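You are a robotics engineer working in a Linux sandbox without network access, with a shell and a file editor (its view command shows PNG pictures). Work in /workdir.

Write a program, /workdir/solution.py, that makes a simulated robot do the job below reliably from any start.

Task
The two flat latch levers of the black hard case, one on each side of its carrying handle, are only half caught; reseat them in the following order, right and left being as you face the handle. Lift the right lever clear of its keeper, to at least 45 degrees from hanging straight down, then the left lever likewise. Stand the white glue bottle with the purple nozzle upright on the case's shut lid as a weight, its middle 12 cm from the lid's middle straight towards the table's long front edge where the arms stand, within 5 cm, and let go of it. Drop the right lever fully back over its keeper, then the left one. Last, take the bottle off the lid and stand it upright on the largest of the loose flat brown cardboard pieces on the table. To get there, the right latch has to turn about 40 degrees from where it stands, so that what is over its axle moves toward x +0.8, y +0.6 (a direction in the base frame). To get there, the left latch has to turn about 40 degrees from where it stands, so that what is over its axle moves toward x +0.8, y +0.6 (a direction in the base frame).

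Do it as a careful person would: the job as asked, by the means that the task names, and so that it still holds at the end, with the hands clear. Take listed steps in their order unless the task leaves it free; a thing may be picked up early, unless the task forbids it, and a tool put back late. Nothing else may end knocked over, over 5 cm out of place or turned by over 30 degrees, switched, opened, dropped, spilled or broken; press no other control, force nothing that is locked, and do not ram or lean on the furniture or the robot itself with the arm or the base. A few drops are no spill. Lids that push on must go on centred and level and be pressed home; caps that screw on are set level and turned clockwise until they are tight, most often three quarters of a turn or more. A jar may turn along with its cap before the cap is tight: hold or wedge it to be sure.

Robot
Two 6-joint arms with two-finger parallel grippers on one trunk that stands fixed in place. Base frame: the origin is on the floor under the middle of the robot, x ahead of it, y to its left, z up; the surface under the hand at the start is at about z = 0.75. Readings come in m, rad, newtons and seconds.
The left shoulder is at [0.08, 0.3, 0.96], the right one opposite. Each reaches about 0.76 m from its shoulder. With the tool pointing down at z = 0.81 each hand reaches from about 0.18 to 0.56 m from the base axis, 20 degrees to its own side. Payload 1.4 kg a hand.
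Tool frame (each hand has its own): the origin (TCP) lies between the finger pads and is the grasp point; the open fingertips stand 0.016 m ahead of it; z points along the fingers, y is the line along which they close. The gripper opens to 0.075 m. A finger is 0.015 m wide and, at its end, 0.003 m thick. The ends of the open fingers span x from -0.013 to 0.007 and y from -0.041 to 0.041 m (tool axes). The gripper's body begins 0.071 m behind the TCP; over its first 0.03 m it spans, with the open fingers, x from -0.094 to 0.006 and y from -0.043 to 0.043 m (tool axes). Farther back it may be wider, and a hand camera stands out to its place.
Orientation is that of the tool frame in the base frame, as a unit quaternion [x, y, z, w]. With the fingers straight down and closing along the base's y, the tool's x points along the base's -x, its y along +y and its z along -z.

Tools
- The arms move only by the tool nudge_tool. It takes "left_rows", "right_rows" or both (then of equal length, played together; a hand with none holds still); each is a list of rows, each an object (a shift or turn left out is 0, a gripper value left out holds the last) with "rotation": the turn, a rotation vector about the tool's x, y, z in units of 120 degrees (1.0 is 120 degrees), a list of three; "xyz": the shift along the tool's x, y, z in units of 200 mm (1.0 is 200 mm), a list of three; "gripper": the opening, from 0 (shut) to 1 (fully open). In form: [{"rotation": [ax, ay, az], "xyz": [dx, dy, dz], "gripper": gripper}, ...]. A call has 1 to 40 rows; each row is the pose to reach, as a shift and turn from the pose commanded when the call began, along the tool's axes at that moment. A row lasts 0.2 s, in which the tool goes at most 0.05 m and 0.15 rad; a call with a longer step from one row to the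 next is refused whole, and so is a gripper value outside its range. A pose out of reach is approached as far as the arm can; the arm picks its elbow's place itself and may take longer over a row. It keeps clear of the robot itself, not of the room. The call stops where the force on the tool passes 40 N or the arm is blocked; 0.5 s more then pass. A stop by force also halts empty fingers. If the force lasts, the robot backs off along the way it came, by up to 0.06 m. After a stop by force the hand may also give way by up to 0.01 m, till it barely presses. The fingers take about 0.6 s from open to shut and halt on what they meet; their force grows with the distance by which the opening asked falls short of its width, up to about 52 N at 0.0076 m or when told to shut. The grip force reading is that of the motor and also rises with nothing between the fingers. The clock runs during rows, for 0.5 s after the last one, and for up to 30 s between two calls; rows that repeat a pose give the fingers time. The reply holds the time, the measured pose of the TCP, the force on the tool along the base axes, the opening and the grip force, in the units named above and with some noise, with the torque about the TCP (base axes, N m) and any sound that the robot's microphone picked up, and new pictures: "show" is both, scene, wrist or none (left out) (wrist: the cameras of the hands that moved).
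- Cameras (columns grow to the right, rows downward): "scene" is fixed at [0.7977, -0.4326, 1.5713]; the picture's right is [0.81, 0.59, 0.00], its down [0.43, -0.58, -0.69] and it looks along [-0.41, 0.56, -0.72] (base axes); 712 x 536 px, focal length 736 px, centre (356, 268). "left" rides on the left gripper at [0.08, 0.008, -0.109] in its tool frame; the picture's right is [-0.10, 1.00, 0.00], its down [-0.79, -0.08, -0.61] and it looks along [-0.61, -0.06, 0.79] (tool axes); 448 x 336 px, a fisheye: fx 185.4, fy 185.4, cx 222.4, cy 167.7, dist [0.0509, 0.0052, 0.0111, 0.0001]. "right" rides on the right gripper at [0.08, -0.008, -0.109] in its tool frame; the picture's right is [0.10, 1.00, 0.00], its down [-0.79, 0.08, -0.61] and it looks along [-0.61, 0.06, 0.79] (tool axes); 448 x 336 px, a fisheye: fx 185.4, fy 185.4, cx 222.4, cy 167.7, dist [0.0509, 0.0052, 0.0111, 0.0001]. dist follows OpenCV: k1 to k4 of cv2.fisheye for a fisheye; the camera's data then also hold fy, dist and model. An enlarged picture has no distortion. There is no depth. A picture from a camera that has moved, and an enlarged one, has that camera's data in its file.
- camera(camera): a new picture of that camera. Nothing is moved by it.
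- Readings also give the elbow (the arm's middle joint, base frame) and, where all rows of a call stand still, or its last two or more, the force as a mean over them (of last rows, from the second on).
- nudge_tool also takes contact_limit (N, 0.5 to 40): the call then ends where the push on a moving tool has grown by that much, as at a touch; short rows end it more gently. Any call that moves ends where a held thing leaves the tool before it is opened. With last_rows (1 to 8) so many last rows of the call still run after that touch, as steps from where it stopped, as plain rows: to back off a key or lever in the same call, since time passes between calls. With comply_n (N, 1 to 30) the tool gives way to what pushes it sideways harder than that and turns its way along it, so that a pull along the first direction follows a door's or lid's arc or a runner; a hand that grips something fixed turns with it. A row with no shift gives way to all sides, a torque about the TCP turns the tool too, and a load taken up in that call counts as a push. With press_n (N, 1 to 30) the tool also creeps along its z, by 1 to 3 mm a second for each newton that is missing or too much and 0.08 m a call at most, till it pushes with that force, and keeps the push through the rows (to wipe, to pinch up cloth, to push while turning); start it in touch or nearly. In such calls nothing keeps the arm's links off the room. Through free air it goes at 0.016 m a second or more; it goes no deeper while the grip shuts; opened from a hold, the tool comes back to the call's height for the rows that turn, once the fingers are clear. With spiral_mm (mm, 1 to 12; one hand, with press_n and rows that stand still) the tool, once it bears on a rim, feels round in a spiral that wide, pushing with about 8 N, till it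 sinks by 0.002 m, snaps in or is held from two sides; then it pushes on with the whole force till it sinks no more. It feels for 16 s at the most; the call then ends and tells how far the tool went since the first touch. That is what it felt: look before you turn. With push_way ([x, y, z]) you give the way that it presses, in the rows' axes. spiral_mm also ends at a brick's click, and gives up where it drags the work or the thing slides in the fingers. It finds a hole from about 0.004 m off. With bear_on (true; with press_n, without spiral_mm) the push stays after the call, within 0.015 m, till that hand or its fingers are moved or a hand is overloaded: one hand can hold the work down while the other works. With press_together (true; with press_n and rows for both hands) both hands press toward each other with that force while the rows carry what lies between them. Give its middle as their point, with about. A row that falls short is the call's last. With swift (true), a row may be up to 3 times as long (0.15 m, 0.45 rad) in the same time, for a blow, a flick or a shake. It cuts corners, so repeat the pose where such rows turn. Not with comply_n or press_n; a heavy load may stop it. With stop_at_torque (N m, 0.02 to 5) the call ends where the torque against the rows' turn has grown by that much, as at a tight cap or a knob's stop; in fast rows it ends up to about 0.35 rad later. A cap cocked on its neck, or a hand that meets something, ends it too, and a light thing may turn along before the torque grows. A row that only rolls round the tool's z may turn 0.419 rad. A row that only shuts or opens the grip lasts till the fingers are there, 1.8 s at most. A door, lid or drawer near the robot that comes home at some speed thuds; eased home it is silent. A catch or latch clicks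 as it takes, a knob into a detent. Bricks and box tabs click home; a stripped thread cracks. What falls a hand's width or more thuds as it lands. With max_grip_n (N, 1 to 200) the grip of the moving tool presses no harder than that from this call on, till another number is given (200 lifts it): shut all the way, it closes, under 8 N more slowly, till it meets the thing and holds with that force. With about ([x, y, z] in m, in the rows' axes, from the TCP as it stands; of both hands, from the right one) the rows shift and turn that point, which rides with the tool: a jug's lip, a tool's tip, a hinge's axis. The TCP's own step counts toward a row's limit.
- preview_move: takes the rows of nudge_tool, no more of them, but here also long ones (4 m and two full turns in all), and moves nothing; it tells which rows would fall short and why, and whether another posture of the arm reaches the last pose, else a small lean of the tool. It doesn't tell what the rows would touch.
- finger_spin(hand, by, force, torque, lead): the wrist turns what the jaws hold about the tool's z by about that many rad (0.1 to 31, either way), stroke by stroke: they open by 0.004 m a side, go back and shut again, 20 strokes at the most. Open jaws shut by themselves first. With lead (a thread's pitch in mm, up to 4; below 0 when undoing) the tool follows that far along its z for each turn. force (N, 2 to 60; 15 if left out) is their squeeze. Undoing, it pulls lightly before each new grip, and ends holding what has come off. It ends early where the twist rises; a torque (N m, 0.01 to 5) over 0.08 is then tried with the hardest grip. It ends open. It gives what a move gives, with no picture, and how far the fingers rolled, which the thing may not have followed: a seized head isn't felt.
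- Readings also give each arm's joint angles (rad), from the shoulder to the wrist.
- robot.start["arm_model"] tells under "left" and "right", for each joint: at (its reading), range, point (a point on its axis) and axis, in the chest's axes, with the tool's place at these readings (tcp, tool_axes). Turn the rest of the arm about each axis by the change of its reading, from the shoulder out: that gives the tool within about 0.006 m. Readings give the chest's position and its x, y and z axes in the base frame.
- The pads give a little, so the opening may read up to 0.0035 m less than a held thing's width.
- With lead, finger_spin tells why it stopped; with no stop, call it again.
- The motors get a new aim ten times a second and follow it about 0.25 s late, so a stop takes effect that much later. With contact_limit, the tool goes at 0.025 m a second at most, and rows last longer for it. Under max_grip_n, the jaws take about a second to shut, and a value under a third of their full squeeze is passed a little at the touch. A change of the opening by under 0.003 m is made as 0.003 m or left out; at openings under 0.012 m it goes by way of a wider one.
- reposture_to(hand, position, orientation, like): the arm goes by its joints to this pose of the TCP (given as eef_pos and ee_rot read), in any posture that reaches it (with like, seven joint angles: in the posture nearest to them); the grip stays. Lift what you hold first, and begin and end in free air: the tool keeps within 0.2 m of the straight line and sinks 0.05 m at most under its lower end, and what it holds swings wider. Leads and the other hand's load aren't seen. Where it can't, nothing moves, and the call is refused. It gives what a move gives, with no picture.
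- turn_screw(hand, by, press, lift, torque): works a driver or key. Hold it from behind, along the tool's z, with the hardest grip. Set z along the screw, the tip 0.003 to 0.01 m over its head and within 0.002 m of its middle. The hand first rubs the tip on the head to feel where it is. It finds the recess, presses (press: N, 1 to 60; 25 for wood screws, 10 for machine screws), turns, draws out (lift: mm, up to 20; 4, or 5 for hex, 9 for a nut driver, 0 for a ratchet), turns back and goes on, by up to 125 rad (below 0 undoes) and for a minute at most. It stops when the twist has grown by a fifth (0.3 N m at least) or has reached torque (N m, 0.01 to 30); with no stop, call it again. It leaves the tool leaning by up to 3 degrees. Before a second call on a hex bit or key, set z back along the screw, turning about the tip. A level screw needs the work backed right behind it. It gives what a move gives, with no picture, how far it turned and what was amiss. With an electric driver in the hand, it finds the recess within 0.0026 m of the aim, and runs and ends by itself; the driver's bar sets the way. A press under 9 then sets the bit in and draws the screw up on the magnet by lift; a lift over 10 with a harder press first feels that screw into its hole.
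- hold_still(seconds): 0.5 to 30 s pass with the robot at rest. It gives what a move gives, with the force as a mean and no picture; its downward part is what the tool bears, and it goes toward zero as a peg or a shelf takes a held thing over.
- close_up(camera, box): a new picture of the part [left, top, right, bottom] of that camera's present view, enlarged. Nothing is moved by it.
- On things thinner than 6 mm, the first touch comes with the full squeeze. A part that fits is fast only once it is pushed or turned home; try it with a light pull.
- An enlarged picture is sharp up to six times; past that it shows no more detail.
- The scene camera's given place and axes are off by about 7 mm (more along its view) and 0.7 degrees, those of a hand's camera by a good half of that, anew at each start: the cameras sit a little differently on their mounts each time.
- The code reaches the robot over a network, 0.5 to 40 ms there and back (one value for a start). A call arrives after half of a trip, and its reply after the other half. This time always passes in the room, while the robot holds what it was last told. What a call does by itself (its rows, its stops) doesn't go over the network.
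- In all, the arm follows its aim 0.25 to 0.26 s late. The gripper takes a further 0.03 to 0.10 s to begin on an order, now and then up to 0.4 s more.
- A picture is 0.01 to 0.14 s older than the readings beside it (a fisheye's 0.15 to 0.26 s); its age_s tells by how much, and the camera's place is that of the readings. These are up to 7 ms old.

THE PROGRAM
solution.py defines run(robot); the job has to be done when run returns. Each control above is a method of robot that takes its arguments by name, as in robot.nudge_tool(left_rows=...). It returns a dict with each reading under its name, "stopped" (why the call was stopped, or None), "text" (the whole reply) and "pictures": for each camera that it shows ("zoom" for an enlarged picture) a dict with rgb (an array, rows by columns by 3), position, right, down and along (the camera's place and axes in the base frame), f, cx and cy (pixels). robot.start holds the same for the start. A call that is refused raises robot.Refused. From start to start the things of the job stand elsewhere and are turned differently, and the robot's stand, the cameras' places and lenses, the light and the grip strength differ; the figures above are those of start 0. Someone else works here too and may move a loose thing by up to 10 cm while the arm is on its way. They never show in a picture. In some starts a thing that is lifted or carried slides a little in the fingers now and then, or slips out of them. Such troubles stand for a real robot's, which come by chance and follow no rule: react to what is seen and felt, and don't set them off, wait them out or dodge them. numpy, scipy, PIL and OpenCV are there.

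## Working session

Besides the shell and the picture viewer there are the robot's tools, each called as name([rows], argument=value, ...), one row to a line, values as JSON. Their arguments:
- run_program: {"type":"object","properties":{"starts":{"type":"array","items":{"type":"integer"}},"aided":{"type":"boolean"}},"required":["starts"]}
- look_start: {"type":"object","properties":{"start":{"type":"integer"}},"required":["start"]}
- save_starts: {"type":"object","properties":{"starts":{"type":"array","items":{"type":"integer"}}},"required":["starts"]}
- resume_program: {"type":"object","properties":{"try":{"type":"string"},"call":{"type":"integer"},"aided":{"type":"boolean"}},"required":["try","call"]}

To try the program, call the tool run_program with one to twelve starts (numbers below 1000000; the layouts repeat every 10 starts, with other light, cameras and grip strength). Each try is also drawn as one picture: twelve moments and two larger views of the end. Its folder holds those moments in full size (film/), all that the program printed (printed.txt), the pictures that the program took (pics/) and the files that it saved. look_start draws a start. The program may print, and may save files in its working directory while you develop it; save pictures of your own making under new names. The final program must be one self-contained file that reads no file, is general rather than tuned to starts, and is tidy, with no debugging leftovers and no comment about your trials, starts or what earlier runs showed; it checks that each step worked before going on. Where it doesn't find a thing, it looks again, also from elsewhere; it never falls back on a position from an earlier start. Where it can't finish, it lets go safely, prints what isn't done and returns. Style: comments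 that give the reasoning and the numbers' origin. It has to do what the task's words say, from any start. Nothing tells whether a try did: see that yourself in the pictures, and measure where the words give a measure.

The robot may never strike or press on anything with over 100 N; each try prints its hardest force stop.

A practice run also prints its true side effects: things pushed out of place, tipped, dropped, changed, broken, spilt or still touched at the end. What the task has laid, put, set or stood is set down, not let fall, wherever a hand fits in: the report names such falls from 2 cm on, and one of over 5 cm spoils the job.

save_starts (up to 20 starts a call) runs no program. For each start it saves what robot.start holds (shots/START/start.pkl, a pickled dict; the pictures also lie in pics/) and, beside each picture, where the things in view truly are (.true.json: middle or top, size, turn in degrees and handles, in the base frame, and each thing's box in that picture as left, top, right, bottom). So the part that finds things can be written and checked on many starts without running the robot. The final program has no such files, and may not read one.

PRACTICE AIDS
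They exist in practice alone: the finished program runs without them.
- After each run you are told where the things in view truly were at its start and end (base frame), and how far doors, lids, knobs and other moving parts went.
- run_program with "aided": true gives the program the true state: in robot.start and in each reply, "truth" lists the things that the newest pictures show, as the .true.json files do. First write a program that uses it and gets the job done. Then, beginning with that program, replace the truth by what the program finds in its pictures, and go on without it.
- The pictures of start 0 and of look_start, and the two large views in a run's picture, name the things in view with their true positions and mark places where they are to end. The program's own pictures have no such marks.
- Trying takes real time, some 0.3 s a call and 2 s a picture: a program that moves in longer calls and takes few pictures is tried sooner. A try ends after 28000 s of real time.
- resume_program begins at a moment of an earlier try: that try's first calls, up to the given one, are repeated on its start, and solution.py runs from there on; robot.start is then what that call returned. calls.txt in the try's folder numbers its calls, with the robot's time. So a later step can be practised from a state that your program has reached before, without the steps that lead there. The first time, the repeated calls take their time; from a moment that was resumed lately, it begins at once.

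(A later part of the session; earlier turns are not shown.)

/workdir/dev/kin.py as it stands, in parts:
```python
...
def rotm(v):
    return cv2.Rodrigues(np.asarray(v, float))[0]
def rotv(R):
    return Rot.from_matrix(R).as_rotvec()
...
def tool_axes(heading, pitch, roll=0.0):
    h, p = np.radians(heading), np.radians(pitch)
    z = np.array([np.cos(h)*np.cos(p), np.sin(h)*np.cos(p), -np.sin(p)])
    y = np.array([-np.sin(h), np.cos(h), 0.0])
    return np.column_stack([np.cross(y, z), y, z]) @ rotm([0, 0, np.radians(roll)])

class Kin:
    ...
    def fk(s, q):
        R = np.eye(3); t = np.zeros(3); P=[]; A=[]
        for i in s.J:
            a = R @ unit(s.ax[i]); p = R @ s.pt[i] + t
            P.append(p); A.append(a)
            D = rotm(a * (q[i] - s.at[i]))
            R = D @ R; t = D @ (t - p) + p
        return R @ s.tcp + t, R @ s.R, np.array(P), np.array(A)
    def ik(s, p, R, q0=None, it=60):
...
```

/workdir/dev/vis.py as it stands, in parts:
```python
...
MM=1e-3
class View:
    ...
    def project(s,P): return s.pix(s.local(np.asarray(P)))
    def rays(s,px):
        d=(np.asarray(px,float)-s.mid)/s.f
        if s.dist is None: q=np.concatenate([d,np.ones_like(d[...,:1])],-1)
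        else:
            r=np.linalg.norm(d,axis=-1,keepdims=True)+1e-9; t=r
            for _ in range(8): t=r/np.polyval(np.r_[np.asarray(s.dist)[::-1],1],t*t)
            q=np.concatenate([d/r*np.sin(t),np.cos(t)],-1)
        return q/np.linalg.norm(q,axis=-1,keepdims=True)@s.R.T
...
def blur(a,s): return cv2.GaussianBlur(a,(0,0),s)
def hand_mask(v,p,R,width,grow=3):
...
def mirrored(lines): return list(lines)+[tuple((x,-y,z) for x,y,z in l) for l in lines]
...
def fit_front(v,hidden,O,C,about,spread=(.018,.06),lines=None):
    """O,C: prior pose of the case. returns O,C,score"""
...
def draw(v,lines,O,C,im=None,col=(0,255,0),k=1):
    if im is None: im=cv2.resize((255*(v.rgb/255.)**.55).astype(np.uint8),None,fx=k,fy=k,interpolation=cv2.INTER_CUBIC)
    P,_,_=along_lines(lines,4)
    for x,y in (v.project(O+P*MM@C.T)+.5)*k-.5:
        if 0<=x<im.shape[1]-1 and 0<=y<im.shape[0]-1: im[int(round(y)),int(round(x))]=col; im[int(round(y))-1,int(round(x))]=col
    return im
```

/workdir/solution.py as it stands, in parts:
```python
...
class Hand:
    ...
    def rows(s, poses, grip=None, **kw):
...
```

```bash
cd /workdir/dev && cat > ctl.py <<'EOF'
from vis import *
np.set_printoptions(precision=1,suppress=True,linewidth=200)
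LOG=[]
TIP=np.array([.006,0,.0155]); TIP_OUT=.0022
class Arm:
    def __init__(s,robot,side):
        s.robot,s.side=robot,side; s.kin=Kin(robot.start,side); s.state=robot.start
        s.aim=s.reading(); s.shift=np.zeros(3); s.twist=np.eye(3); s.mount=np.zeros(3)
        s.eye=View(robot.start["pictures"][side]); p,R=s.reading()
        s.eye.c,s.eye.R=R.T@(s.eye.c-p),R.T@s.eye.R
    def get(s,k): return s.state[s.side+"_"+k]
    def reading(s): return np.array(s.get("eef_pos")),Rot.from_quat(s.get("ee_rot")).as_matrix()
    def pose(s):
        p,R=s.reading(); return p+s.shift,R@s.twist
    def play(s,poses,grip=None,**kw):
        p0,R0=s.aim; rows=[]
        for p,R in poses:
            row={"xyz":(R0.T@(p-p0)/0.2).tolist(),"rotation":(rotv(R0.T@R)/np.radians(120)).tolist()}
            if grip is not None: row["gripper"]=float(np.clip(grip/.075,0,1))
            rows.append(row)
        s.state=s.robot.nudge_tool(**{s.side+"_rows":rows},**kw)
        s.aim=poses[-1]; p,R=s.reading()
        print(' ',s.side,'t',s.state['time'],'p',np.round(s.pose()[0]*1e3),'lag',(p-s.aim[0])*1e3,np.degrees(rotv(R@s.aim[1].T)),'F',s.get('ft_force'),'w',s.get('width'),s.get('gripper_force'),s.state['stopped'] or '',[l for l in s.state['text'].split('\n') if not l.startswith(('left_','right_','time','chest'))] or '')
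        if s.state["stopped"]: s.aim=s.reading()
        return not s.state["stopped"]
    def line(s,p,R,step=.03,hold=0,**kw):
        p0,R0=s.aim; w=rotv(R@R0.T); n=int(max(1,np.ceil(np.linalg.norm(p-p0)/step),np.ceil(np.linalg.norm(w)/.1)))
        poses=[(p0+(p-p0)*i/n,rotm(w*i/n)@R0) for i in range(1,n+1)]+[(p,R)]*hold
        return all(s.play(poses[i:i+40],**kw) for i in range(0,len(poses),40))
    def go(s,p,R,**kw): return s.line(p-s.shift,R@s.twist.T,**kw)
    def step(s,p,R,**kw):
        q,Q=s.pose(); return s.line(s.aim[0]+p-q,R@Q.T@s.aim[1],**kw)
    def settle(s,p,R,tol=.002,tries=4,**kw):
        for _ in range(tries):
            if np.linalg.norm(p-s.pose()[0])<tol: return True
            if not s.step(p,R,**kw): return False
        return np.linalg.norm(p-s.pose()[0])<2*tol
    def jaws(s,width,rows=1,**kw):
        s.play([s.aim]*rows,grip=width,**kw); return s.get("width")
    def look(s,box=None):
        pic=s.robot.close_up(camera=s.side,box=[int(b) for b in box])["pictures"]["zoom"] if box is not None else s.robot.camera(camera=s.side)["pictures"][s.side]
        v=View(pic); p,R=s.reading(); q,Q=s.pose()
        v.c,v.R=q+Q@(R.T@(v.c-p)+s.mount),Q@R.T@v.R
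        v.hidden=hand_mask(v,q,Q,s.get("width"))
        LOG.append(dict(side=s.side,view=dict(v.__dict__),pose=(q,Q),reading=(p,R),width=s.get('width'),q=s.get('joint angles'),time=s.state['time']))
        return v
    def calibrate(s):
        w=s.get("width")/2+TIP_OUT; m=s.eye.project(TIP); v=s.look([m[0]-70,m[1]-55,m[0]+70,m[1]+85]); p,R=s.pose()
        a=blur(v.rgb.astype(np.float32),1); warm=(a[...,0]-a[...,2])/(a[...,0]+a[...,2]+10); found=[]
        for k in (-1,1):
            u=v.project(p+R@(TIP+[0,k*w,0])); r=int(v.f*.09)
            x0,y0=max(0,int(u[0]-r)),max(0,int(u[1]-r)); win=warm[y0:y0+3*r,x0:x0+2*r]
            thr=(np.median(win[:r//2])+np.percentile(win,8))/2
            n,lab=cv2.connectedComponents((win<thr).astype(np.uint8))
            j=max(range(1,n),key=lambda j:(lab[-1]==j).sum()); ys,xs=np.nonzero(lab==j)
            found.append([x0+xs[ys<=ys.min()+2].mean(),y0+ys.min()-.5])
        d=v.rays(found)@R
        k=np.linalg.lstsq(np.column_stack([-d[0],d[1]]),[0,2*w,0],rcond=None)[0]
        s.mount=s.mount+TIP-((k[0]*d[0]+k[1]*d[1])/2+R.T@(v.c-p)); print('mount',s.side,s.mount*1e3,np.array(found).ravel())
    def correct(s,O,C,O2,C2):
        """the thing known to be at (O,C) was seen at (O2,C2)"""
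        q,Q=s.pose(); p,R=s.reading(); D=C@C2.T
        s.shift=O+D@(q-O2)-p; s.twist=R.T@D@Q
        print('  bias',s.side,s.shift*1e3,np.degrees(rotv(s.twist)))
def truth(r,name): return [t for t in r['truth'] if t['name']==name][0]
class Rec:
    def __init__(s,r): s.r=r; s.start=r.start; s.Refused=r.Refused; s.truth=None
    def __getattr__(s,k):
        def f(**kw):
            o=getattr(s.r,k)(**kw)
            if o.get('truth'):
                t={x['name']:x for x in o['truth']}; s.truth=t
                m=[t[n]['now'] if n in t else None for n in ('right latch','left latch','case lid')]
                if m!=s.__dict__.get('m') : print('      TRUTH',k,m); s.m=m
            return o
        return f
EOF
cat > e3.py <<'EOF'
import pickle
WIDE=(104,30,344,270)
def pin(deg,s=38,t=5.4):
    th=np.radians(deg); return np.array([-s*np.sin(th)-t*np.cos(th),0,130-s*np.cos(th)+t*np.sin(th)])*MM
def sight(A,O,C,y,spread):
    v=A.look(WIDE); O2,C2,q,x,vis=fit_front(v,v.hidden,O,C,np.array([0,y,.09]),spread)
    print('  fit %.2f %.2f'%(q,vis),x[:3]*1e3,np.degrees(x[3:])); LOG[-1]['fit']=(O2,C2)
    A.correct(O,C,O2,C2)
def run(robot):
  robot=Rec(robot)
  try:
    L=Arm(robot,'left'); Rr=Arm(robot,'right')
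    O=(np.array(truth(robot.start,'left latch')['pivot'])+truth(robot.start,'right latch')['pivot'])/2-[0,0,.13]; C=rotm([0,0,np.radians(35)])
    for A in (L,Rr): A.calibrate()
    for A,y,pitch in ((Rr,-.1163,30),(L,.1163,30)):
        R=tool_axes(35,pitch)
        at=lambda X,Z:O+C@[X*MM,y,Z*MM]-R@TIP
        A.go(A.pose()[0]+[0,0,.12],A.pose()[1])
        A.go(at(-70,230),R)
        A.go(at(-60,100),R); A.settle(at(-60,100),R,.005)
        sight(A,O,C,y,(.018,.06))
        A.step(at(-35,90),R); A.settle(at(-35,90),R)
        sight(A,O,C,y,(.005,.02))
        A.jaws(.044)
        A.step(at(-11,89),R,step=.008); A.settle(at(-11,89),R)
        sight(A,O,C,y,(.005,.02))
        A.jaws(0,max_grip_n=15)
        A.look(WIDE)
        p0=A.aim[0]; q0=A.pose()[0]
        for a,b in ((19.6,30),(30,45),(45,60)):
            A.play([(p0+C@(pin(t)-pin(19.6)),A.aim[1]) for t in np.linspace(a,b,4)[1:]])
            print('  moved',C.T@(A.pose()[0]-q0)*1e3,'want',(pin(b)-pin(19.6))*1e3); A.look(WIDE)
        A.jaws(.05); A.look(WIDE)
        A.go(at(-80,115),R,grip=.075); A.settle(at(-80,115),R,.005)
        sight(A,O,C,y,(.008,.03))
        robot.hold_still(seconds=5); A.look(WIDE)
        # close
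        A.go(at(-70,150),R,grip=0); A.settle(at(-40,140),R,.003); A.look(WIDE)
        p0=A.aim[0]; q0=A.pose()[0]
        A.play([(p0+O+C@(pin(t,38,7.4)+[0,y,0])-R@TIP-q0,A.aim[1]) for t in np.linspace(75,20,10)]); A.look(WIDE)
        A.step(at(-7,92),R,step=.005); A.look(WIDE)
        for i in range(3):
            A.line(A.aim[0]+C@[.004,0,0],A.aim[1],hold=2); print('  tip',C.T@(A.pose()[0]+A.pose()[1]@TIP-O)*1e3); A.look(WIDE)
        A.go(at(-60,100),R); A.jaws(.075); sight(A,O,C,y,(.008,.03))
        A.go(at(-70,230),R)
        A.go(np.array([.4,.3*np.sign(y),1.0]),tool_axes(0,90))
  finally:
    pickle.dump(LOG,open('log.pkl','wb'))
EOF
cat > build.sh <<'EOF'
#!/bin/sh
cd /workdir/dev; cat "$@" | grep -v -E '^from (kin|vis|ctl|vis2) import' > ../solution.py
EOF
chmod +x build.sh; ./build.sh kin.py vis.py ctl.py e3.py
```

```text
(no output)
```

run_program(starts=[2], aided=true)

```text
start 2: the program ran to its end; ended at 107 s after 105 calls; force stops 0; side effects: none; picture: runs/005_start2/film.png
truly, at the start (base frame, m): right latch middle [0.686, -0.058, 0.86], turned to 19.6 degrees (shut 0.0, open 70.0); left latch middle [0.553, 0.132, 0.86], turned to 19.6 degrees (shut 0.0, open 70.0); glue bottle middle [0.478, -0.051, 0.837], turned -91.0 degrees; case lid middle [0.769, 0.142, 0.898], turned to 0.4 degrees (shut 0.0, open 112.0); cardboard sheet middle [0.36, 0.166, 0.751], turned -25.0 degrees; pencil middle [0.48, 0.34, 0.754], turned -70.0 degrees; cardboard offcut middle [0.471, 0.521, 0.751], turned -130.0 degrees; pen pot middle [0.61, 0.46, 0.799], turned -90.0 degrees; cardboard offcut middle [0.391, 0.619, 0.751], turned -65.0 degrees; carrying handle middle [0.627, 0.042, 0.793], turned to 0.0 degrees (shut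 0.0, open 90.0); wooden ball middle [0.724, -0.192, 0.778], turned -90.0 degrees; eraser middle [0.515, 0.635, 0.756], turned -105.0 degrees; mug middle [0.63, 0.62, 0.797], turned 40.0 degrees; case computer middle [0.771, 0.143, 0.806], turned -55.0 degrees; wooden ball middle [0.805, -0.407, 0.86], turned 89.0 degrees; craft stick middle [0.495, -0.7, 0.751], turned -78.0 degrees
truly, at the end (base frame, m): right latch middle [0.684, -0.034, 0.856], turned to 0.0 degrees (shut 0.0, open 70.0); left latch middle [0.556, 0.161, 0.859], turned to 22.1 degrees (shut 0.0, open 70.0); glue bottle middle [0.478, -0.051, 0.837], turned -91.0 degrees; case lid middle [0.773, 0.156, 0.898], turned to 0.2 degrees (shut 0.0, open 112.0); cardboard sheet middle [0.36, 0.166, 0.751], turned -25.0 degrees; pencil middle [0.48, 0.34, 0.754], turned -70.0 degrees; cardboard offcut middle [0.471, 0.521, 0.751], turned -130.0 degrees; pen pot middle [0.61, 0.46, 0.799], turned -90.0 degrees; cardboard offcut middle [0.391, 0.619, 0.751], turned -65.0 degrees; wooden ball middle [0.724, -0.192, 0.778], turned -90.0 degrees; carrying handle middle [0.624, 0.066, 0.793], turned to -0.0 degrees (shut 0.0, open 90.0); eraser middle [0.515, 0.635, 0.756], turned -105.0 degrees; mug middle [0.63, 0.62, 0.797], turned 40.0 degrees; wooden ball middle [0.805, -0.407, 0.86], turned 89.0 degrees
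truly, parts that move: right latch turns from 0 (shut) to 70 (open) degrees: 19.6 at the start, 0 to 32.4 on the way, 0 at the end; left latch turns from 0 (shut) to 70 (open) degrees: 19.6 at the start, 17.7 to 22.2 on the way, 22.1 at the end; case lid turns from 0 (shut) to 112 (open) degrees: 0.4 at the start, 0 to 0.6 on the way, 0.2 at the end; carrying handle turns from 0 (shut) to 90 (open) degrees: 0 at the start, 0 to 0 on the way, -0 at the end
 about the tool's z of: [3.142, -1.047]"]
      TRUTH nudge_tool [0.0, 22.2, 0.2]
  left t 89.1 p [520. 108. 907.] lag [-19.1 -12.4   4.4] [ 1.7  2.7 -3.2] F [-9.6, 2.5, 4.6] w 0.0043 0.6  ["left joints allow a turn about the tool's z of: [3.142, -1.047]", 'heard: click']
  left t 89.8 p [522. 112. 906.] lag [-17.2 -10.7   7.8] [ 1.4  2.2 -2.7] F [-13.4, -0.5, 5.8] w 0.0 24.7  ["left joints allow a turn about the tool's z of: [3.142, -1.047]"]
      TRUTH nudge_tool [0.0, 22.1, 0.2]
  left t 90.5 p [522. 111. 906.] lag [-15.4  -9.4  11. ] [ 1.5  1.6 -2.1] F [-12.1, 2.8, 5.6] w 0.0 24.1  ["left joints allow a turn about the tool's z of: [3.142, -1.047]"]
      TRUTH nudge_tool [-0.0, 22.1, 0.0]
  left t 93.1 p [555.  87. 902.] lag [  2.5 -43.6  53.6] [-4.5 -7.5 -3.3] F [-14.8, -3.5, 11.8] w 0.0 24.6  ["left joints allow a turn about the tool's z of: [2.967, -1.047]"]
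  left t 96.2 p [581. 116. 899.] lag [ 36.5 -56.8  97.2] [ -8.3 -17.8  -2. ] F [-9.8, -6.7, 16.7] w 0.0 24.3  ["left joints allow a turn about the tool's z of: [2.967, -1.222]"]
  left t 97.4 p [583. 123. 898.] lag [ 34.9 -51.2  97. ] [ -7.1 -17.7  -1.1] F [-12.8, -4.2, 17.7] w 0.0 24.4  ["left joints allow a turn about the tool's z of: [2.967, -1.222]"]
  tip [ 20.7  90.2 136.9]
  left t 98.5 p [584. 124. 898.] lag [ 32.1 -53.3  97.1] [ -6.7 -17.4  -1.7] F [-15.2, -5.5, 18.2] w 0.0 24.3  ["left joints allow a turn about the tool's z of: [2.967, -1.222]"]
  tip [ 21.2  90.1 137. ]
  left t 99.7 p [585. 122. 898.] lag [ 30.3 -57.   97.1] [ -6.7 -17.2  -2. ] F [-15.8, -7.3, 17.6] w 0.0 24.6  ["left joints allow a turn about the tool's z of: [2.967, -1.222]"]
  tip [ 21.5  88.1 137. ]
      TRUTH nudge_tool [0.0, 22.1, 0.2]
  left t 101.0 p [503. 102. 855.] lag [-1.   3.8 -7.9] [1.3 0.6 0.3] F [4.7, -5.4, -3.0] w 0.0 24.7  ["left joints allow a turn about the tool's z of: [3.142, -1.047]"]
  left t 102.3 p [504. 101. 858.] lag [-0.4  2.3 -5.3] [0.7 0.3 0.1] F [2.2, -2.1, -2.2] w 0.075 0.1  ["left joints allow a turn about the tool's z of: [3.142, -1.047]"]
  fit 0.68 0.66 [14.  12.6 -9.4] [ 0.1  1.6 -1.9]
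  bias left [ -1.7 -25.5  -5.7] [-3.8  1.2  2.4]
  left t 104.5 p [495.  92. 985.] lag [-0.7 -0.8 -7.5] [ 0.6 -0.1  0.1] F [0.6, -1.0, -3.0] w 0.075 0.0  ["left joints allow a turn about the tool's z of: [3.142, -1.047]"]
  left t 107.4 p [ 398.  300. 1001.] lag [-1.7 -0.3  1.4] [ 0.5 -0.4  0.1] F [-6.7, -0.8, -4.0] w 0.075 0.1  ["left joints allow a turn about the tool's z of: [2.094, -2.094]"]
```

```bash
cd /workdir; sed -e 's/ *\["\(left\|right\) joints allow[^"]*"\]//' runs/005_start2/printed.txt | cut -c1-190 | head -100
```

```text
      TRUTH close_up [19.6, 19.6, 0.4]
mount left [-6.5  4.6  2.1] [ 55.4 181.5 361.4 155.5]
mount right [-1.4  2.1  4.9] [ 61.8 176.5 370.1 203.5]
  right t 1.4 p [ 398. -303. 1003.] lag [ 0.6 -0.6 -1.1] [-0.   0.1 -0. ] F [-4.2, 0.6, -2.1] w 0.075 0.1
  right t 4.3 p [ 628. -102.  995.] lag [-0.8 -3.9  2.3] [-0.   0.4 -0.7] F [-1.3, -1.2, 0.4] w 0.075 0.0
  right t 5.9 p [640. -94. 871.] lag [ 2.9 -1.7  8.3] [ 0.2 -0.5 -0.3] F [-0.2, 0.0, 1.9] w 0.075 0.2
  right t 6.6 p [638. -93. 864.] lag [ 3.2 -2.3  9. ] [ 0.3 -0.7 -0.5] F [-0.4, -0.7, 1.3] w 0.075 0.1
  fit 0.69 0.68 [ 8.2  2.5 -4.8] [-3.8 -0.8  1.9]
  bias right [-5.5 -5.9  5.8] [-0.2  0.8  4.2]
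  right t 8.2 p [655. -75. 850.] lag [-0.3  0.2  6.2] [ 0.8 -0.1 -0.2] F [-8.8, -3.0, 1.5] w 0.075 0.1
  right t 8.9 p [658. -77. 853.] lag [0.2 1.4 6.7] [ 0.4 -0.4  0. ] F [-5.7, -2.1, 0.4] w 0.075 0.0
  fit 0.69 0.56 [ 1.  -0.3  2.3] [-0.2  0.  -0.4]
  bias right [-6.3 -6.6  3.4] [-0.6  0.8  4.2]
  right t 10.5 p [658. -78. 851.] lag [0.4 1.1 6.8] [ 0.5 -0.4 -0.1] F [-2.1, -0.2, 1.1] w 0.044 0.1
  right t 11.9 p [676. -68. 850.] lag [-1.4 -2.9  4.9] [-0.1 -0.1 -0. ] F [-12.8, -4.3, 1.5] w 0.044 0.1
  right t 12.6 p [675. -67. 846.] lag [-3.6 -5.7 -1. ] [-0.6  0.8 -0. ] F [-11.2, -3.1, 1.7] w 0.044 0.1
  right t 13.3 p [675. -66. 846.] lag [-5.9 -8.1 -7.1] [-1.   2.1 -0.3] F [-9.0, -3.1, 1.1] w 0.044 0.0
  right t 14.0 p [675. -66. 846.] lag [ -8.5 -10.4 -12.8] [-1.3  3.3 -0.5] F [-6.1, -3.6, 1.5] w 0.044 0.1
  right t 14.8 p [675. -66. 846.] lag [-10.9 -12.3 -18.4] [-1.7  4.5 -0.7] F [-7.4, -3.8, 0.6] w 0.044 0.0
  fit 0.72 0.47 [0.7 1.1 1.8] [ 0.1 -0.3 -0.1]
  bias right [-6.2 -7.9  1.7] [-0.6  1.1  4.1]
      TRUTH nudge_tool [18.7, 19.6, 0.4]
  right t 17.3 p [679. -63. 850.] lag [ -7.5  -7.8 -13.5] [-1.3  2.8 -0.7] F [-6.4, -2.4, -0.9] w 0.0279 15.7
      TRUTH nudge_tool [18.1, 19.6, 0.4]
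  right t 18.5 p [679. -63. 850.] lag [ -2.5  -4.5 -16.9] [-0.9  2.1 -0.7] F [9.3, 1.7, -2.1] w 0.0279 16.0
  moved [ 0.1 -0.2  0.3] want [-5.8  0.   3.8]
      TRUTH nudge_tool [20.9, 19.6, 0.5]
  right t 19.6 p [675. -65. 852.] lag [ -0.6  -2.4 -22.1] [-0.4  1.7 -0.8] F [11.4, 4.2, -4.1] w 0.0279 15.4
  moved [-4.1  0.4  2.3] want [-12.9   0.   10.9]
      TRUTH nudge_tool [32.3, 19.6, 0.6]
  right t 20.8 p [670. -69. 857.] lag [ -2.   -3.8 -25.7] [-0.6  2.2 -1. ] F [15.9, 5.5, -6.1] w 0.0279 15.3
  moved [-11.    0.1   7.4] want [-17.8   0.   19.7]
      TRUTH close_up [32.4, 19.6, 0.6]
      TRUTH nudge_tool [31.6, 19.6, 0.4]
  right t 21.7 p [669. -68. 862.] lag [ -2.4  -3.1 -20.7] [-0.5  2.  -0.8] F [3.7, 1.2, -3.6] w 0.0499 0.1
  right t 22.9 p [ 621. -104.  870.] lag [-0.5 -0.  -8.4] [-0.1  1.1 -0.4] F [7.3, 2.4, -2.2] w 0.075 0.0
  right t 23.6 p [ 621. -104.  880.] lag [-1.1 -0.  -6.8] [-0.1  0.8 -0.4] F [8.1, 3.2, -1.8] w 0.075 0.0
  fit 0.66 0.76 [-5.8 -2.6 -2. ] [-0.4 -0.4 -0.1]
  bias right [-2.4 -2.7  4.4] [-1.   1.4  4.4]
  right t 31.1 p [627. -98. 903.] lag [-2.5 -0.3 -9.9] [-0.3  1.3  0.2] F [8.2, 2.2, -1.2] w 0.057 0.1
  right t 32.4 p [656. -81. 918.] lag [ 0.1 -0.8  5.6] [ 0.1 -0.5  0.3] F [-11.0, -4.3, 1.6] w 0.0391 0.0
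  right t 33.1 p [654. -82. 903.] lag [ 0.7 -1.9  5.3] [ 0.  -0.5 -0.1] F [-4.2, -1.0, 0.1] w 0.027 0.0
      TRUTH nudge_tool [17.6, 19.6, 0.4]
  right t 35.6 p [668. -70. 859.] lag [-1.2 -2.7  4.7] [ 0.1 -0.2  0.1] F [-6.4, -2.8, 1.1] w 0.0 0.0
      TRUTH nudge_tool [6.9, 19.5, 0.4]
  right t 37.0 p [674. -68. 840.] lag [-8.4 -9.2 -9.8] [-1.2  2.8 -0.5] F [-8.4, -4.4, 1.2] w 0.0 0.0
  right t 38.1 p [674. -68. 841.] lag [-11.5 -11.3  -9.7] [-1.4  3.9 -0.4] F [-11.7, -6.1, 2.5] w 0.0 0.2
  tip [ -17.3 -117.3   76.9]
  right t 39.3 p [674. -68. 841.] lag [-14.4 -13.5  -9.6] [-1.8  5.3 -0.4] F [-15.7, -6.8, 3.7] w 0.0 0.1
  tip [ -17.3 -117.2   76.8]
  right t 40.4 p [678. -67. 841.] lag [-13.5 -14.4  -9.5] [-1.8  5.2 -0.7] F [-11.3, -6.1, 3.2] w 0.0 0.1
  tip [ -13.1 -118.6   76.9]
  right t 41.6 p [638. -90. 859.] lag [ 0.   2.  -4.4] [-0.   0.6 -0.1] F [7.0, 3.4, -1.2] w 0.0 0.0
  right t 42.7 p [636. -91. 857.] lag [-1.2  1.6 -6.3] [-0.1  0.8 -0.1] F [4.2, 1.2, -1.2] w 0.075 0.0
  fit 0.69 0.69 [ 4.7 -1.6 -0.5] [0.4 0.4 0.1]
  bias right [-7.4 -4.   4.3] [-0.7  1.1  4.2]
  right t 44.9 p [629. -97. 982.] lag [ -0.7   1.1 -11.3] [-0.3  0.8 -0. ] F [-1.4, 0.8, -2.9] w 0.075 0.1
  right t 47.9 p [ 400. -298.  998.] lag [ 0.   1.7 -2. ] [0.3 0.  0.4] F [-2.3, 0.9, -2.2] w 0.075 0.1
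  left t 49.4 p [ 398.  300. 1006.] lag [-0.8  0.3  0.2] [-0.  -0.2 -0. ] F [-4.3, 0.7, -2.1] w 0.075 0.0
  left t 52.3 p [493.  96. 994.] lag [-2.7  3.6  1.1] [-0.1  0.3 -0.2] F [-4.3, 6.2, -1.0] w 0.075 0.0
  left t 54.1 p [503.  97. 868.] lag [-0.6 -1.2  5.1] [-0.4 -0.5 -0.1] F [-5.5, 5.3, 1.6] w 0.075 0.1
  left t 54.8 p [503.  98. 861.] lag [-1.5 -1.1  2.9] [-0.1 -0.2 -0.2] F [-3.0, 2.9, 0.9] w 0.075 0.0
  fit 0.67 0.57 [-1.  -3.1  5.6] [-3.7 -1.3  0.4]
  bias left [-0.3  2.9 -3.8] [-1.5  1.3  3.4]
  left t 56.2 p [527. 113. 857.] lag [ 0.6 -1.3  7.3] [-0.2 -0.8  0.2] F [-3.7, 2.6, 2.5] w 0.075 0.0
  left t 56.9 p [525. 113. 852.] lag [ 1.1 -1.3  6.7] [-0.3 -1.2  0.4] F [1.4, -2.2, 2.4] w 0.075 0.1
  fit 0.71 0.50 [0.5 0.  1.9] [-0.1 -0.2  0. ]
  bias left [-0.7  2.7 -5.5] [-1.5  1.5  3.4]
  left t 58.5 p [525. 113. 850.] lag [ 0.9 -0.6  6.1] [ 0.1 -0.9  0.1] F [-0.5, -1.9, 2.1] w 0.044 0.0
  left t 59.6 p [540. 127. 849.] lag [-3.  -0.2  3.3] [ 0.2 -0.3 -0.1] F [-4.1, 1.2, 1.7] w 0.044 0.1
  left t 60.4 p [541. 126. 850.] lag [-6.3 -0.7  1.2] [ 0.2  0.4 -0.3] F [-6.1, 2.5, 0.7] w 0.044 0.0
  left t 61.1 p [542. 125. 847.] lag [-8.6 -2.6 -3.4] [ 0.4  1.1 -0.6] F [-5.5, 1.7, 0.8] w 0.044 0.1
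  left t 61.8 p [544. 122. 850.] lag [-8.9 -6.8 -5. ] [ 0.1  1.9 -1.4] F [-0.7, -3.0, -0.4] w 0.044 0.0
  left t 62.5 p [544. 123. 850.] lag [ -9.  -10.7  -7. ] [-0.3  2.5 -2. ] F [-0.6, -4.7, 0.3] w 0.044 0.1
  fit 0.69 0.45 [1.8 1.2 2.3] [-0.2 -0.3  0.3]
  bias left [-1.5  0.8 -7.7] [-1.3  1.9  3.7]
      TRUTH nudge_tool [6.9, 17.7, 0.4]
  left t 65.1 p [546. 127. 847.] lag [-6.7 -4.7 -7.6] [ 0.   2.  -1.4] F [-1.2, -1.6, -1.1] w 0.0279 15.8
  left t 66.3 p [545. 125. 848.] lag [ -2.5  -3.1 -11. ] [-0.1  1.9 -1.4] F [2.1, 0.2, -1.8] w 0.0279 14.9
  moved [-1.5 -1.1  0.4] want [-5.8  0.   3.8]
      TRUTH nudge_tool [6.9, 18.7, 0.5]
  left t 67.4 p [544. 123. 849.] lag [  2.   -1.2 -16.8] [-0.4  1.6 -1.4] F [7.7, -2.5, -4.3] w 0.0279 15.5
  moved [-3.7 -2.2  1.8] want [-12.9   0.   10.9]
      TRUTH nudge_tool [6.8, 22.0, 0.6]
  left t 68.6 p [542. 121. 852.] lag [  4.1   0.  -22.9] [-0.9  1.7 -1.1] F [10.4, -2.2, -7.5] w 0.0282 15.7
  moved [-6.3 -2.3  4.4] want [-17.8   0.   19.7]
      TRUTH nudge_tool [6.9, 22.2, 0.4]
  left t 74.1 p [541. 121. 852.] lag [  3.4  -0.2 -22.4] [-1.1  1.7 -1.1] F [8.9, -2.2, -7.3] w 0.0353 0.0
  left t 75.3 p [493.  96. 851.] lag [  5.7   9.5 -26.5] [-2.   1.2  2.1] F [7.6, 1.3, -8.2] w 0.0353 0.1
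  left t 76.0 p [482.  79. 867.] lag [  0.2   2.  -37.5] [-2.3  2.5  0.7] F [7.0, -4.6, -7.4] w 0.0595 7.2
  left t 76.7 p [484.  84. 906.] lag [-3.7 -1.4 -9.2] [ 0.   0.7 -0.4] F [2.2, -0.5, -2.9] w 0.075 0.1
  left t 77.5 p [489.  89. 892.] lag [-2.2  0.6  4.9] [ 0.4 -0.4 -0.1] F [-2.0, 2.0, 2.9] w 0.075 0.0
  left t 78.2 p [489.  87. 879.] lag [-1.   0.2  6. ] [ 0.2 -0.6  0.1] F [-2.5, 1.6, 1.4] w 0.075 0.1
  fit 0.30 0.69 [1.6 4.5 6.8] [-0.1 -1.1 -0.9]
  bias left [  1.2  -4.7 -12.7] [-2.2  2.9  3.4]
  left t 85.5 p [495.  92. 909.] lag [-1.2 -0.7 -3.5] [ 0.3  0.2 -0. ] F [5.0, -7.0, -0.5] w 0.0601 0.1
      TRUTH nudge_tool [7.0, 22.2, 0.3]
  left t 88.2 p [503. 100. 907.] lag [-18.6 -10.3   0.7] [ 2.3  2.9 -2.8] F [-7.1, -5.9, 4.2] w 0.0198 0.1
      TRUTH nudge_tool [0.0, 22.2, 0.2]
  left t 89.1 p [520. 108. 907.] lag [-19.1 -12.4   4.4] [ 1.7  2.7 -3.2] F [-9.6, 2.5, 4.6] w 0.0043 0.6  ["left joints allow a turn about the tool's z of: [3.142, -1.047]", 'heard: click']
```

```bash
cd /workdir/dev && cat > show.py <<'EOF'
import pickle,sys; from vis import *
from PIL import Image
def load(run):
    L=pickle.load(open(f'../runs/{run}/log.pkl','rb'))
    for r in L:
        if 'view' in r: v=View.__new__(View); v.__dict__.update(r['view']); r['v']=v
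    return L
def mosaic(ims,cols,name='a'):
    ims=list(ims); h=max(i.shape[0] for i in ims); w=max(i.shape[1] for i in ims)
    ims=[np.pad(i,((0,h-i.shape[0]),(0,w-i.shape[1]),(0,0))) for i in ims]
    while len(ims)%cols: ims.append(ims[0]*0)
    Image.fromarray(np.vstack([np.hstack(ims[i:i+cols]) for i in range(0,len(ims),cols)])).save(f'../view/{name}.png')
def label(im,t):
    im=np.ascontiguousarray(im); cv2.putText(im,t,(3,14),0,.5,(255,0,0),1); return im
if __name__=='__main__':
    L=load(sys.argv[1]); idx=eval(sys.argv[2]); crop=len(sys.argv)>3; ims=[]
    for i in idx:
        r=L[i]; v=r['v']; im=(255*(v.rgb/255.)**.55).astype(np.uint8)
        if 'fit' in r and not crop: im=draw(v,mirrored(FRONT),*r['fit'])
        if r['side']!='scene': im=im[::-1,::-1]
        if crop: im=cv2.resize(im[130:330,130:330],None,fx=1.75,fy=1.75,interpolation=cv2.INTER_CUBIC)
        ims.append(label(im,'%d %s t%.1f'%(i,r['side'],r['time'])))
    mosaic(ims,4 if crop else 3)
EOF
python3 show.py 005_start2 "[4,5,8,9,12,13,14,17,21,22,25,26]" c
```

```text
(no output)
```

View /workdir/view/a.png

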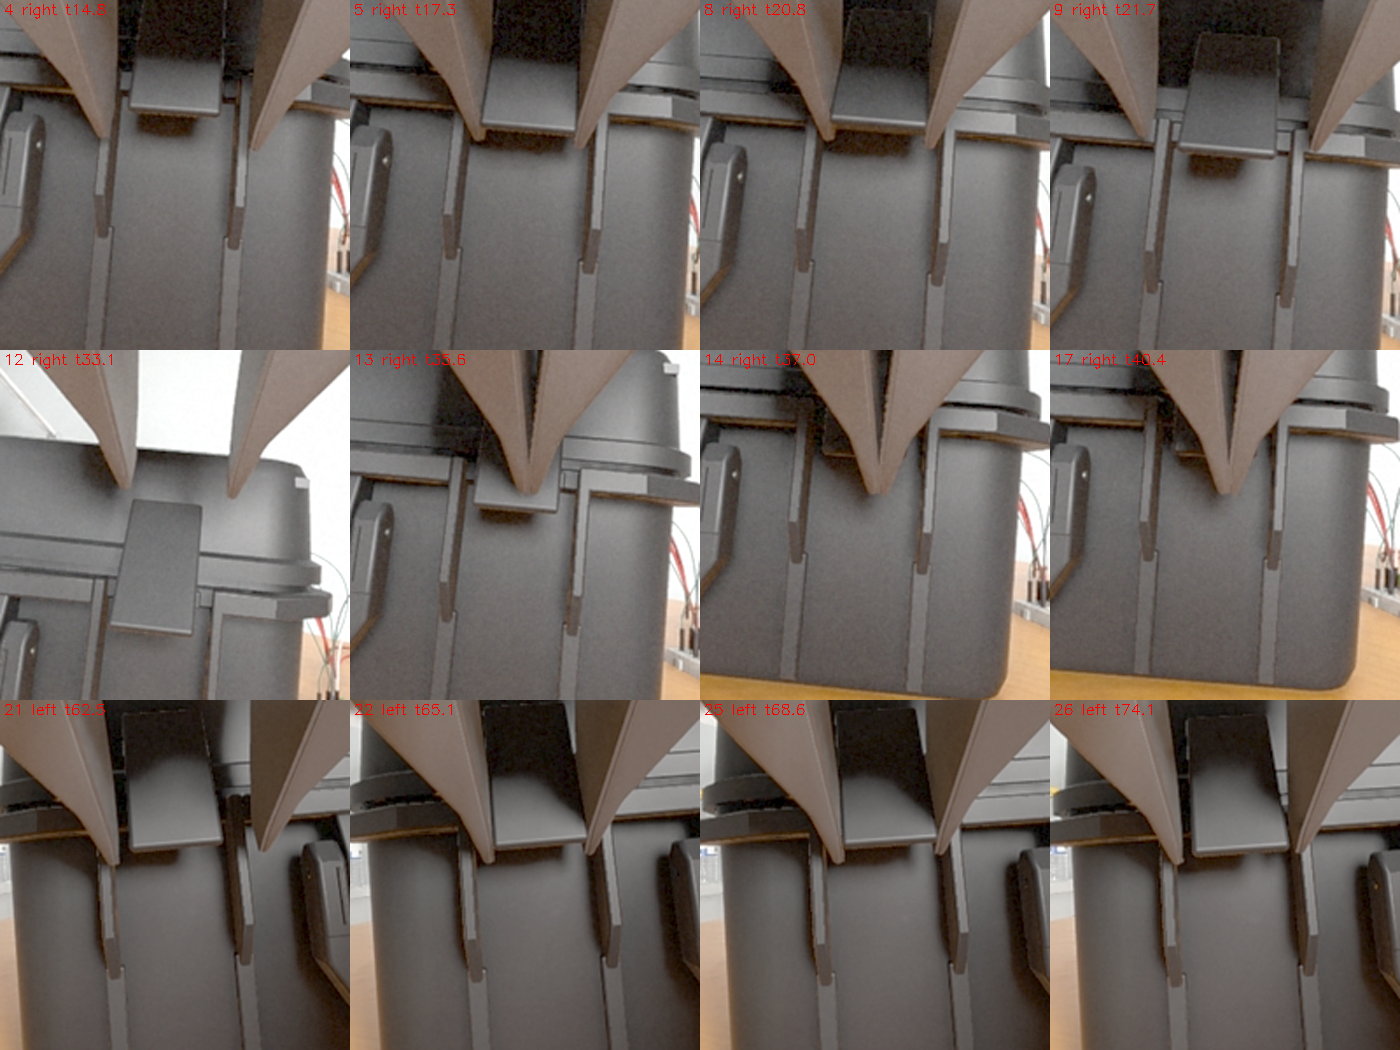

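```bash
cd /workdir/dev && python3 - <<'EOF'
s=open('ctl.py').read()
s=s.replace("if not l.startswith(('left_','right_','time','chest'))]","if not l.startswith(('left_','right_','time','chest')) and 'allow a turn' not in l]")
s=s.replace("        if s.state[\"stopped\"]: s.aim=s.reading()","        MOV.append(dict(side=s.side,aim=s.aim,poses=poses,q=np.array(s.get('joint angles')),read=(p,R),F=np.r_[s.get('ft_force'),s.get('ft_torque')]))\n        if s.state[\"stopped\"]: s.aim=s.reading()")
s=s.replace("LOG=[]","LOG=[]; MOV=[]")
open('ctl.py','w').write(s)
EOF
cat > e4.py <<'EOF'
import pickle,io,contextlib
def run(robot):
    L=Arm(robot,'left'); Rr=Arm(robot,'right'); rng=np.random.default_rng(0)
    for A,p in ((Rr,[.62,-.25,.96]),(L,[.48,.1,1.0])):
      with contextlib.redirect_stdout(io.StringIO()):
        R=tool_axes(35,30); p=np.array(p)
        A.go(A.pose()[0]+[0,0,.12],A.pose()[1]); A.go(p,R)
        A.state=robot.reposture_to(hand=A.side,position=p.tolist(),orientation=Rot.from_matrix(R).as_quat().tolist(),like=A.get('joint angles')); A.aim=(p,R)
        MOV.append(None)
        for i in range(14):
            A.go(p+rng.uniform(-.03,.03,3),rotm(rng.uniform(-.1,.1,3))@R,hold=int(i%3==0)*3)
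        A.go(p,R)
        for d in [1]*8+[-1]*10: A.line(A.aim[0]+[0,0,.003*d],R)
        A.go(np.array([.4,.3*np.sign(p[1]),1.0]),tool_axes(0,90))
    pickle.dump((MOV,{k:v for k,v in robot.start.items() if k!='pictures'}),open('mov.pkl','wb'))
EOF
./build.sh kin.py vis.py ctl.py e4.py
```

```text
(no output)
```

run_program(starts=[2,3])

```text
start 2: the program ran to its end; ended at 78 s after 74 calls; force stops 0; side effects: none; picture: runs/006_start2/film.png
truly, at the start (base frame, m): right latch middle [0.686, -0.058, 0.86], turned to 19.6 degrees (shut 0.0, open 70.0); left latch middle [0.553, 0.132, 0.86], turned to 19.6 degrees (shut 0.0, open 70.0); glue bottle middle [0.478, -0.051, 0.837], turned -91.0 degrees; case lid middle [0.769, 0.142, 0.898], turned to 0.4 degrees (shut 0.0, open 112.0); cardboard sheet middle [0.36, 0.166, 0.751], turned -25.0 degrees; pencil middle [0.48, 0.34, 0.754], turned -70.0 degrees; cardboard offcut middle [0.471, 0.521, 0.751], turned -130.0 degrees; pen pot middle [0.61, 0.46, 0.799], turned -90.0 degrees; cardboard offcut middle [0.391, 0.619, 0.751], turned -65.0 degrees; carrying handle middle [0.627, 0.042, 0.793], turned to 0.0 degrees (shut 0.0, open 90.0); wooden ball middle [0.724, -0.192, 0.778], turned -90.0 degrees; eraser middle [0.515, 0.635, 0.756], turned -105.0 degrees; mug middle [0.63, 0.62, 0.797], turned 40.0 degrees; case computer middle [0.771, 0.143, 0.806], turned -55.0 degrees; wooden ball middle [0.805, -0.407, 0.86], turned 89.0 degrees; craft stick middle [0.495, -0.7, 0.751], turned -78.0 degrees
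truly, at the end (base frame, m): right latch middle [0.686, -0.058, 0.86], turned to 19.6 degrees (shut 0.0, open 70.0); left latch middle [0.553, 0.132, 0.86], turned to 19.6 degrees (shut 0.0, open 70.0); glue bottle middle [0.478, -0.051, 0.837], turned -91.0 degrees; case lid middle [0.769, 0.142, 0.898], turned to 0.4 degrees (shut 0.0, open 112.0); cardboard sheet middle [0.36, 0.166, 0.751], turned -25.0 degrees; pencil middle [0.48, 0.34, 0.754], turned -70.0 degrees; pen pot middle [0.61, 0.46, 0.799], turned -90.0 degrees; cardboard offcut middle [0.471, 0.521, 0.751], turned -130.0 degrees; carrying handle middle [0.627, 0.042, 0.793], turned to 0.0 degrees (shut 0.0, open 90.0); cardboard offcut middle [0.391, 0.619, 0.751], turned -65.0 degrees; wooden ball middle [0.724, -0.192, 0.778], turned -90.0 degrees; eraser middle [0.515, 0.635, 0.756], turned -105.0 degrees; mug middle [0.63, 0.62, 0.797], turned 40.0 degrees; wooden ball middle [0.805, -0.407, 0.86], turned 89.0 degrees
truly, parts that move: right latch turns from 0 (shut) to 70 (open) degrees: 19.6 at the start, 19.6 to 19.6 on the way, 19.6 at the end; left latch turns from 0 (shut) to 70 (open) degrees: 19.6 at the start, 19.6 to 19.6 on the way, 19.6 at the end; case lid turns from 0 (shut) to 112 (open) degrees: 0.4 at the start, 0.4 to 0.4 on the way, 0.4 at the end; carrying handle turns from 0 (shut) to 90 (open) degrees: 0 at the start, 0 to 0 on the way, 0 at the end

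start 3: the program ran to its end; ended at 75 s after 74 calls; force stops 0; side effects: none; picture: runs/006_start3/film.png
truly, at the start (base frame, m): right latch middle [0.686, -0.058, 0.86], turned to 19.6 degrees (shut 0.0, open 70.0); left latch middle [0.553, 0.132, 0.86], turned to 19.6 degrees (shut 0.0, open 70.0); glue bottle middle [0.466, -0.081, 0.837], turned 88.0 degrees; case lid middle [0.769, 0.142, 0.898], turned to 0.4 degrees (shut 0.0, open 112.0); cardboard sheet middle [0.407, 0.131, 0.751], turned -1.0 degrees; pencil middle [0.48, 0.34, 0.754], turned -70.0 degrees; cardboard offcut middle [0.471, 0.521, 0.751], turned -130.0 degrees; pen pot middle [0.61, 0.46, 0.799], turned -90.0 degrees; cardboard offcut middle [0.391, 0.619, 0.751], turned -65.0 degrees; carrying handle middle [0.627, 0.042, 0.793], turned to 0.0 degrees (shut 0.0, open 90.0); wooden ball middle [0.724, -0.192, 0.778], turned -90.0 degrees; eraser middle [0.515, 0.635, 0.756], turned -105.0 degrees; mug middle [0.63, 0.62, 0.797], turned 40.0 degrees; case computer middle [0.771, 0.143, 0.806], turned -55.0 degrees; wooden ball middle [0.805, -0.407, 0.86], turned 89.0 degrees; craft stick middle [0.495, -0.7, 0.751], turned -78.0 degrees
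truly, at the end (base frame, m): right latch middle [0.686, -0.058, 0.86], turned to 19.6 degrees (shut 0.0, open 70.0); left latch middle [0.553, 0.132, 0.86], turned to 19.6 degrees (shut 0.0, open 70.0); glue bottle middle [0.466, -0.081, 0.837], turned 88.0 degrees; case lid middle [0.769, 0.142, 0.898], turned to 0.4 degrees (shut 0.0, open 112.0); cardboard sheet middle [0.407, 0.131, 0.751], turned -1.0 degrees; pencil middle [0.48, 0.34, 0.754], turned -70.0 degrees; pen pot middle [0.61, 0.46, 0.799], turned -90.0 degrees; cardboard offcut middle [0.471, 0.521, 0.751], turned -130.0 degrees; carrying handle middle [0.627, 0.042, 0.793], turned to 0.0 degrees (shut 0.0, open 90.0); cardboard offcut middle [0.391, 0.619, 0.751], turned -65.0 degrees; wooden ball middle [0.724, -0.192, 0.778], turned -90.0 degrees; eraser middle [0.515, 0.635, 0.756], turned -105.0 degrees; mug middle [0.63, 0.62, 0.797], turned 40.0 degrees; wooden ball middle [0.805, -0.407, 0.86], turned 89.0 degrees
truly, parts that move: right latch turns from 0 (shut) to 70 (open) degrees: 19.6 at the start, 19.6 to 19.6 on the way, 19.6 at the end; left latch turns from 0 (shut) to 70 (open) degrees: 19.6 at the start, 19.6 to 19.6 on the way, 19.6 at the end; case lid turns from 0 (shut) to 112 (open) degrees: 0.4 at the start, 0.4 to 0.4 on the way, 0.4 at the end; carrying handle turns from 0 (shut) to 90 (open) degrees: 0 at the start, 0 to 0 on the way, 0 at the end
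```

```bash
cd /workdir/dev && cat > t3.py <<'EOF'
import pickle; from kin import *
np.set_printoptions(precision=1,suppress=True,linewidth=200)
for run in ('006_start2','006_start3'):
    M,st=pickle.load(open(f'../runs/{run}/mov.pkl','rb'))
    for side in ('right','left'):
        K=Kin(st,side); i0=[i for i,m in enumerate(M) if m is None][side=='left']; ms=M[i0+1:i0+34]
        lag=[];tau=[];dq=[];prev=None;fe=[]
        for m in ms:
            qa,_=K.ik(*m['aim'],m['q']); qm,_=K.ik(*m['read'],m['q']); p,R,P,A=K.fk(qm); fe.append((qm-m['q'])[K.J])
            J=np.vstack([np.cross(A,p-P).T,A.T]); lag.append((qm-qa)[K.J]); tau.append(J.T@m['F']); dq.append((qm-(qm if prev is None else prev))[K.J]); prev=qm
        lag,tau,dq=map(np.array,(lag,tau,dq))
        print(run,side,'ik-q',np.mean(fe,0)*1e3,np.std(fe,0)*1e3)
        print('  kp',np.array([np.polyfit(lag[:,j],tau[:,j],1)[0] for j in range(6)]))
        for sg in (1,-1):
            print('  dir',sg,np.array([lag[:15][sg*dq[:15,j]>.01,j].mean() for j in range(6)])*1e3,'sd',np.array([lag[:15][sg*dq[:15,j]>.01,j].std() for j in range(6)])*1e3)
        print('  z steps',np.array([m['read'][0][2]-ms[14]['read'][0][2] for m in ms[15:]])*1e3)
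        if run=='006_start2' and side=='right':
            for a,b in zip(dq[1:15],lag[1:15]): print('   ',a*1e3,b*1e3)
            print(lag[15:].T*1e3)
EOF
python3 t3.py
```

```text
006_start2 right ik-q [ 0.3 -0.7  0.2 -0.3  0.3  0.3] [0.7 0.8 1.4 1.9 1.1 1.2]
  kp [166.2  35.8 125.1 -66.3 -28.1  18.3]
  dir 1 [ -3.  -10.6  -7.6  -5.8  -8.5  -6.2] sd [1.5 2.3 3.  4.3 2.9 1.4]
  dir -1 [ 1.3 13.2  9.1  5.9  5.8  5.5] sd [1.5 2.9 5.7 2.8 4.  2.4]
  z steps [-0.8  0.7  3.8  6.7  9.6 12.  16.2 18.6 18.4 19.2 16.8 14.8 14.4 11.7 11.6  8.5  6.3  5.6]
    [  39.7  -74.6  107.4 -173.    56.2  319.3] [ -3.6  16.6 -12.1   9.1  -7.3  -4.8]
    [ -61.7   97.6 -299.5  324.5  -33.3 -255.9] [ 2.2 -5.9  2.8  1.7  6.4  3.5]
    [  39.9 -113.   394.9 -311.7    6.9    5. ] [-0.4 14.7 -8.8  5.7 -6.  -0.6]
    [ -44.1   11.2 -214.4  126.3 -130.   122. ] [  2.8 -10.4   7.5  -6.6   6.   -5.4]
    [  20.9   17.2  177.1 -241.6   96.1   18. ] [ -3.5 -10.2  -4.1   1.5  -4.8  -6.2]
    [ 81.  -72.7 -59.3 173.  100.7  -4.9] [ -5.1   8.9  16.4 -13.7 -11.4   4. ]
    [-107.3   34.8   98.7 -218.7 -187.6   -9.4] [ -0.5 -10.4  -9.8   9.2   4.2   2.2]
    [120.7 -95.7 -13.3 249.  252.6  20.8] [ -3.7  16.1   6.9  -7.6 -11.3  -9.3]
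    [-116.2   -1.   148.  -317.8 -135.5   28.9] [  2.1 -12.9  -6.7   6.7  13.3  -5. ]
    [  -6.3   80.   -55.8   61.7  -90.6 -119.3] [  4.3 -13.5  11.3  -6.9   8.2   9. ]
    [108.1 -13.2 -81.8 211.2  98.4 -52.2] [-1.8 10.  17.  -6.3 -5.1  4.1]
    [ -14.9   34.  -112.3   28.6  -58.2   23.5] [  2.2 -10.6  -0.2  -0.9   1.9  -6.8]
    [ -59.3   94.7 -191.5   80.7  -22.3    3.2] [ -1.  -13.2  11.5  -6.4   0.3  -7.5]
    [   7.3  -99.   257.7 -172.2   44.1   53. ] [ -6.8  13.   -4.    3.3 -11.   -5.8]
[[ -4.6  -4.7  -4.4  -4.3  -3.6  -4.3  -4.2  -4.1  -4.3  -3.4  -2.2  -1.8  -2.3  -1.3  -1.9  -2.   -1.3  -1.9]
 [ 15.6  14.1  13.5  14.2  12.7  13.6  15.   15.3  13.7  11.6  10.5   7.1   4.3   1.4  -1.8  -4.   -6.7  -9.1]
 [  5.9  13.8  14.8  13.6  16.3  17.6  11.1  11.2   2.3  -5.6  -8.   -5.3  -8.2  -5.1  -6.8  -2.9  -2.5  -4.9]
 [ -7.1 -12.6 -13.8 -12.7 -14.2 -15.9 -11.9  -9.3   1.2   3.4   8.5   6.7   7.6   7.    4.1   2.6   5.2   5.2]
 [ -9.9  -9.5 -10.2  -9.2  -8.7 -10.9 -11.4 -10.6 -10.6  -7.4  -3.3  -2.7  -4.   -1.5  -3.6  -3.7  -2.2  -3.5]
 [ -7.1  -7.1  -3.9  -6.7  -6.3  -5.9  -5.8  -6.5  -6.7  -5.4  -4.1  -6.   -4.8  -5.   -3.2  -3.3  -5.7  -4.6]]
006_start2 left ik-q [ 0.3 -0.7  0.9 -0.8 -0.  -0.4] [0.6 1.1 1.9 2.3 1.  1.6]
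  kp [-65.3   9.9 119.  -71.2  20.3  -3.3]
  dir 1 [ -3.5  -9.9  -3.   -3.3 -11.6  -5.9] sd [0.9 2.9 4.9 5.2 2.4 3.7]
  dir -1 [ 3.7 10.3  6.8  3.4  8.9  3.8] sd [1.4 3.2 5.4 4.2 1.9 1.8]
  z steps [ 2.2  4.7  8.  11.2 13.3 16.8 19.4 23.6 23.6 21.2 17.5 13.4 11.7  8.1  5.9  2.  -1.3 -2.9]
006_start3 right ik-q [-0.3  0.7 -1.1  0.7  0.4  0.1] [0.6 0.8 1.4 2.  1.2 1.1]
  kp [181.2  33.   75.3 -37.9 -35.4  14.2]
  dir 1 [ -3.6 -11.  -11.5  -3.9  -6.1  -7.4] sd [1.7 5.2 8.5 4.9 2.2 2.3]
  dir -1 [ 2.8 14.6  5.2  8.8  8.3  4.5] sd [2.3 2.9 7.8 8.7 2.5 3.7]
  z steps [ 1.5  2.3  5.2  9.5 10.7 14.6 17.8 20.2 20.1 19.9 21.5 19.5 17.4 15.7 13.4 10.8 10.4  8.2]
006_start3 left ik-q [-0.1  1.  -1.2 -0.  -0.4  0. ] [0.6 1.1 1.8 2.1 1.  1.5]
  kp [ 68.3 -15.5  72.8 -40.   21.5  -2. ]
  dir 1 [ -2.5 -12.6  -1.   -9.4  -9.4  -6.7] sd [2.6 3.4 8.2 6.1 3.  7.8]
  dir -1 [ 1.3  9.  14.5  1.   7.7  2.5] sd [3.4 6.2 4.6 7.9 3.  5.7]
  z steps [ 4.4  7.9 10.3 14.  17.3 19.2 22.5 25.7 26.2 25.  22.5 19.2 15.8 12.5 10.   5.6  2.  -0.5]
```

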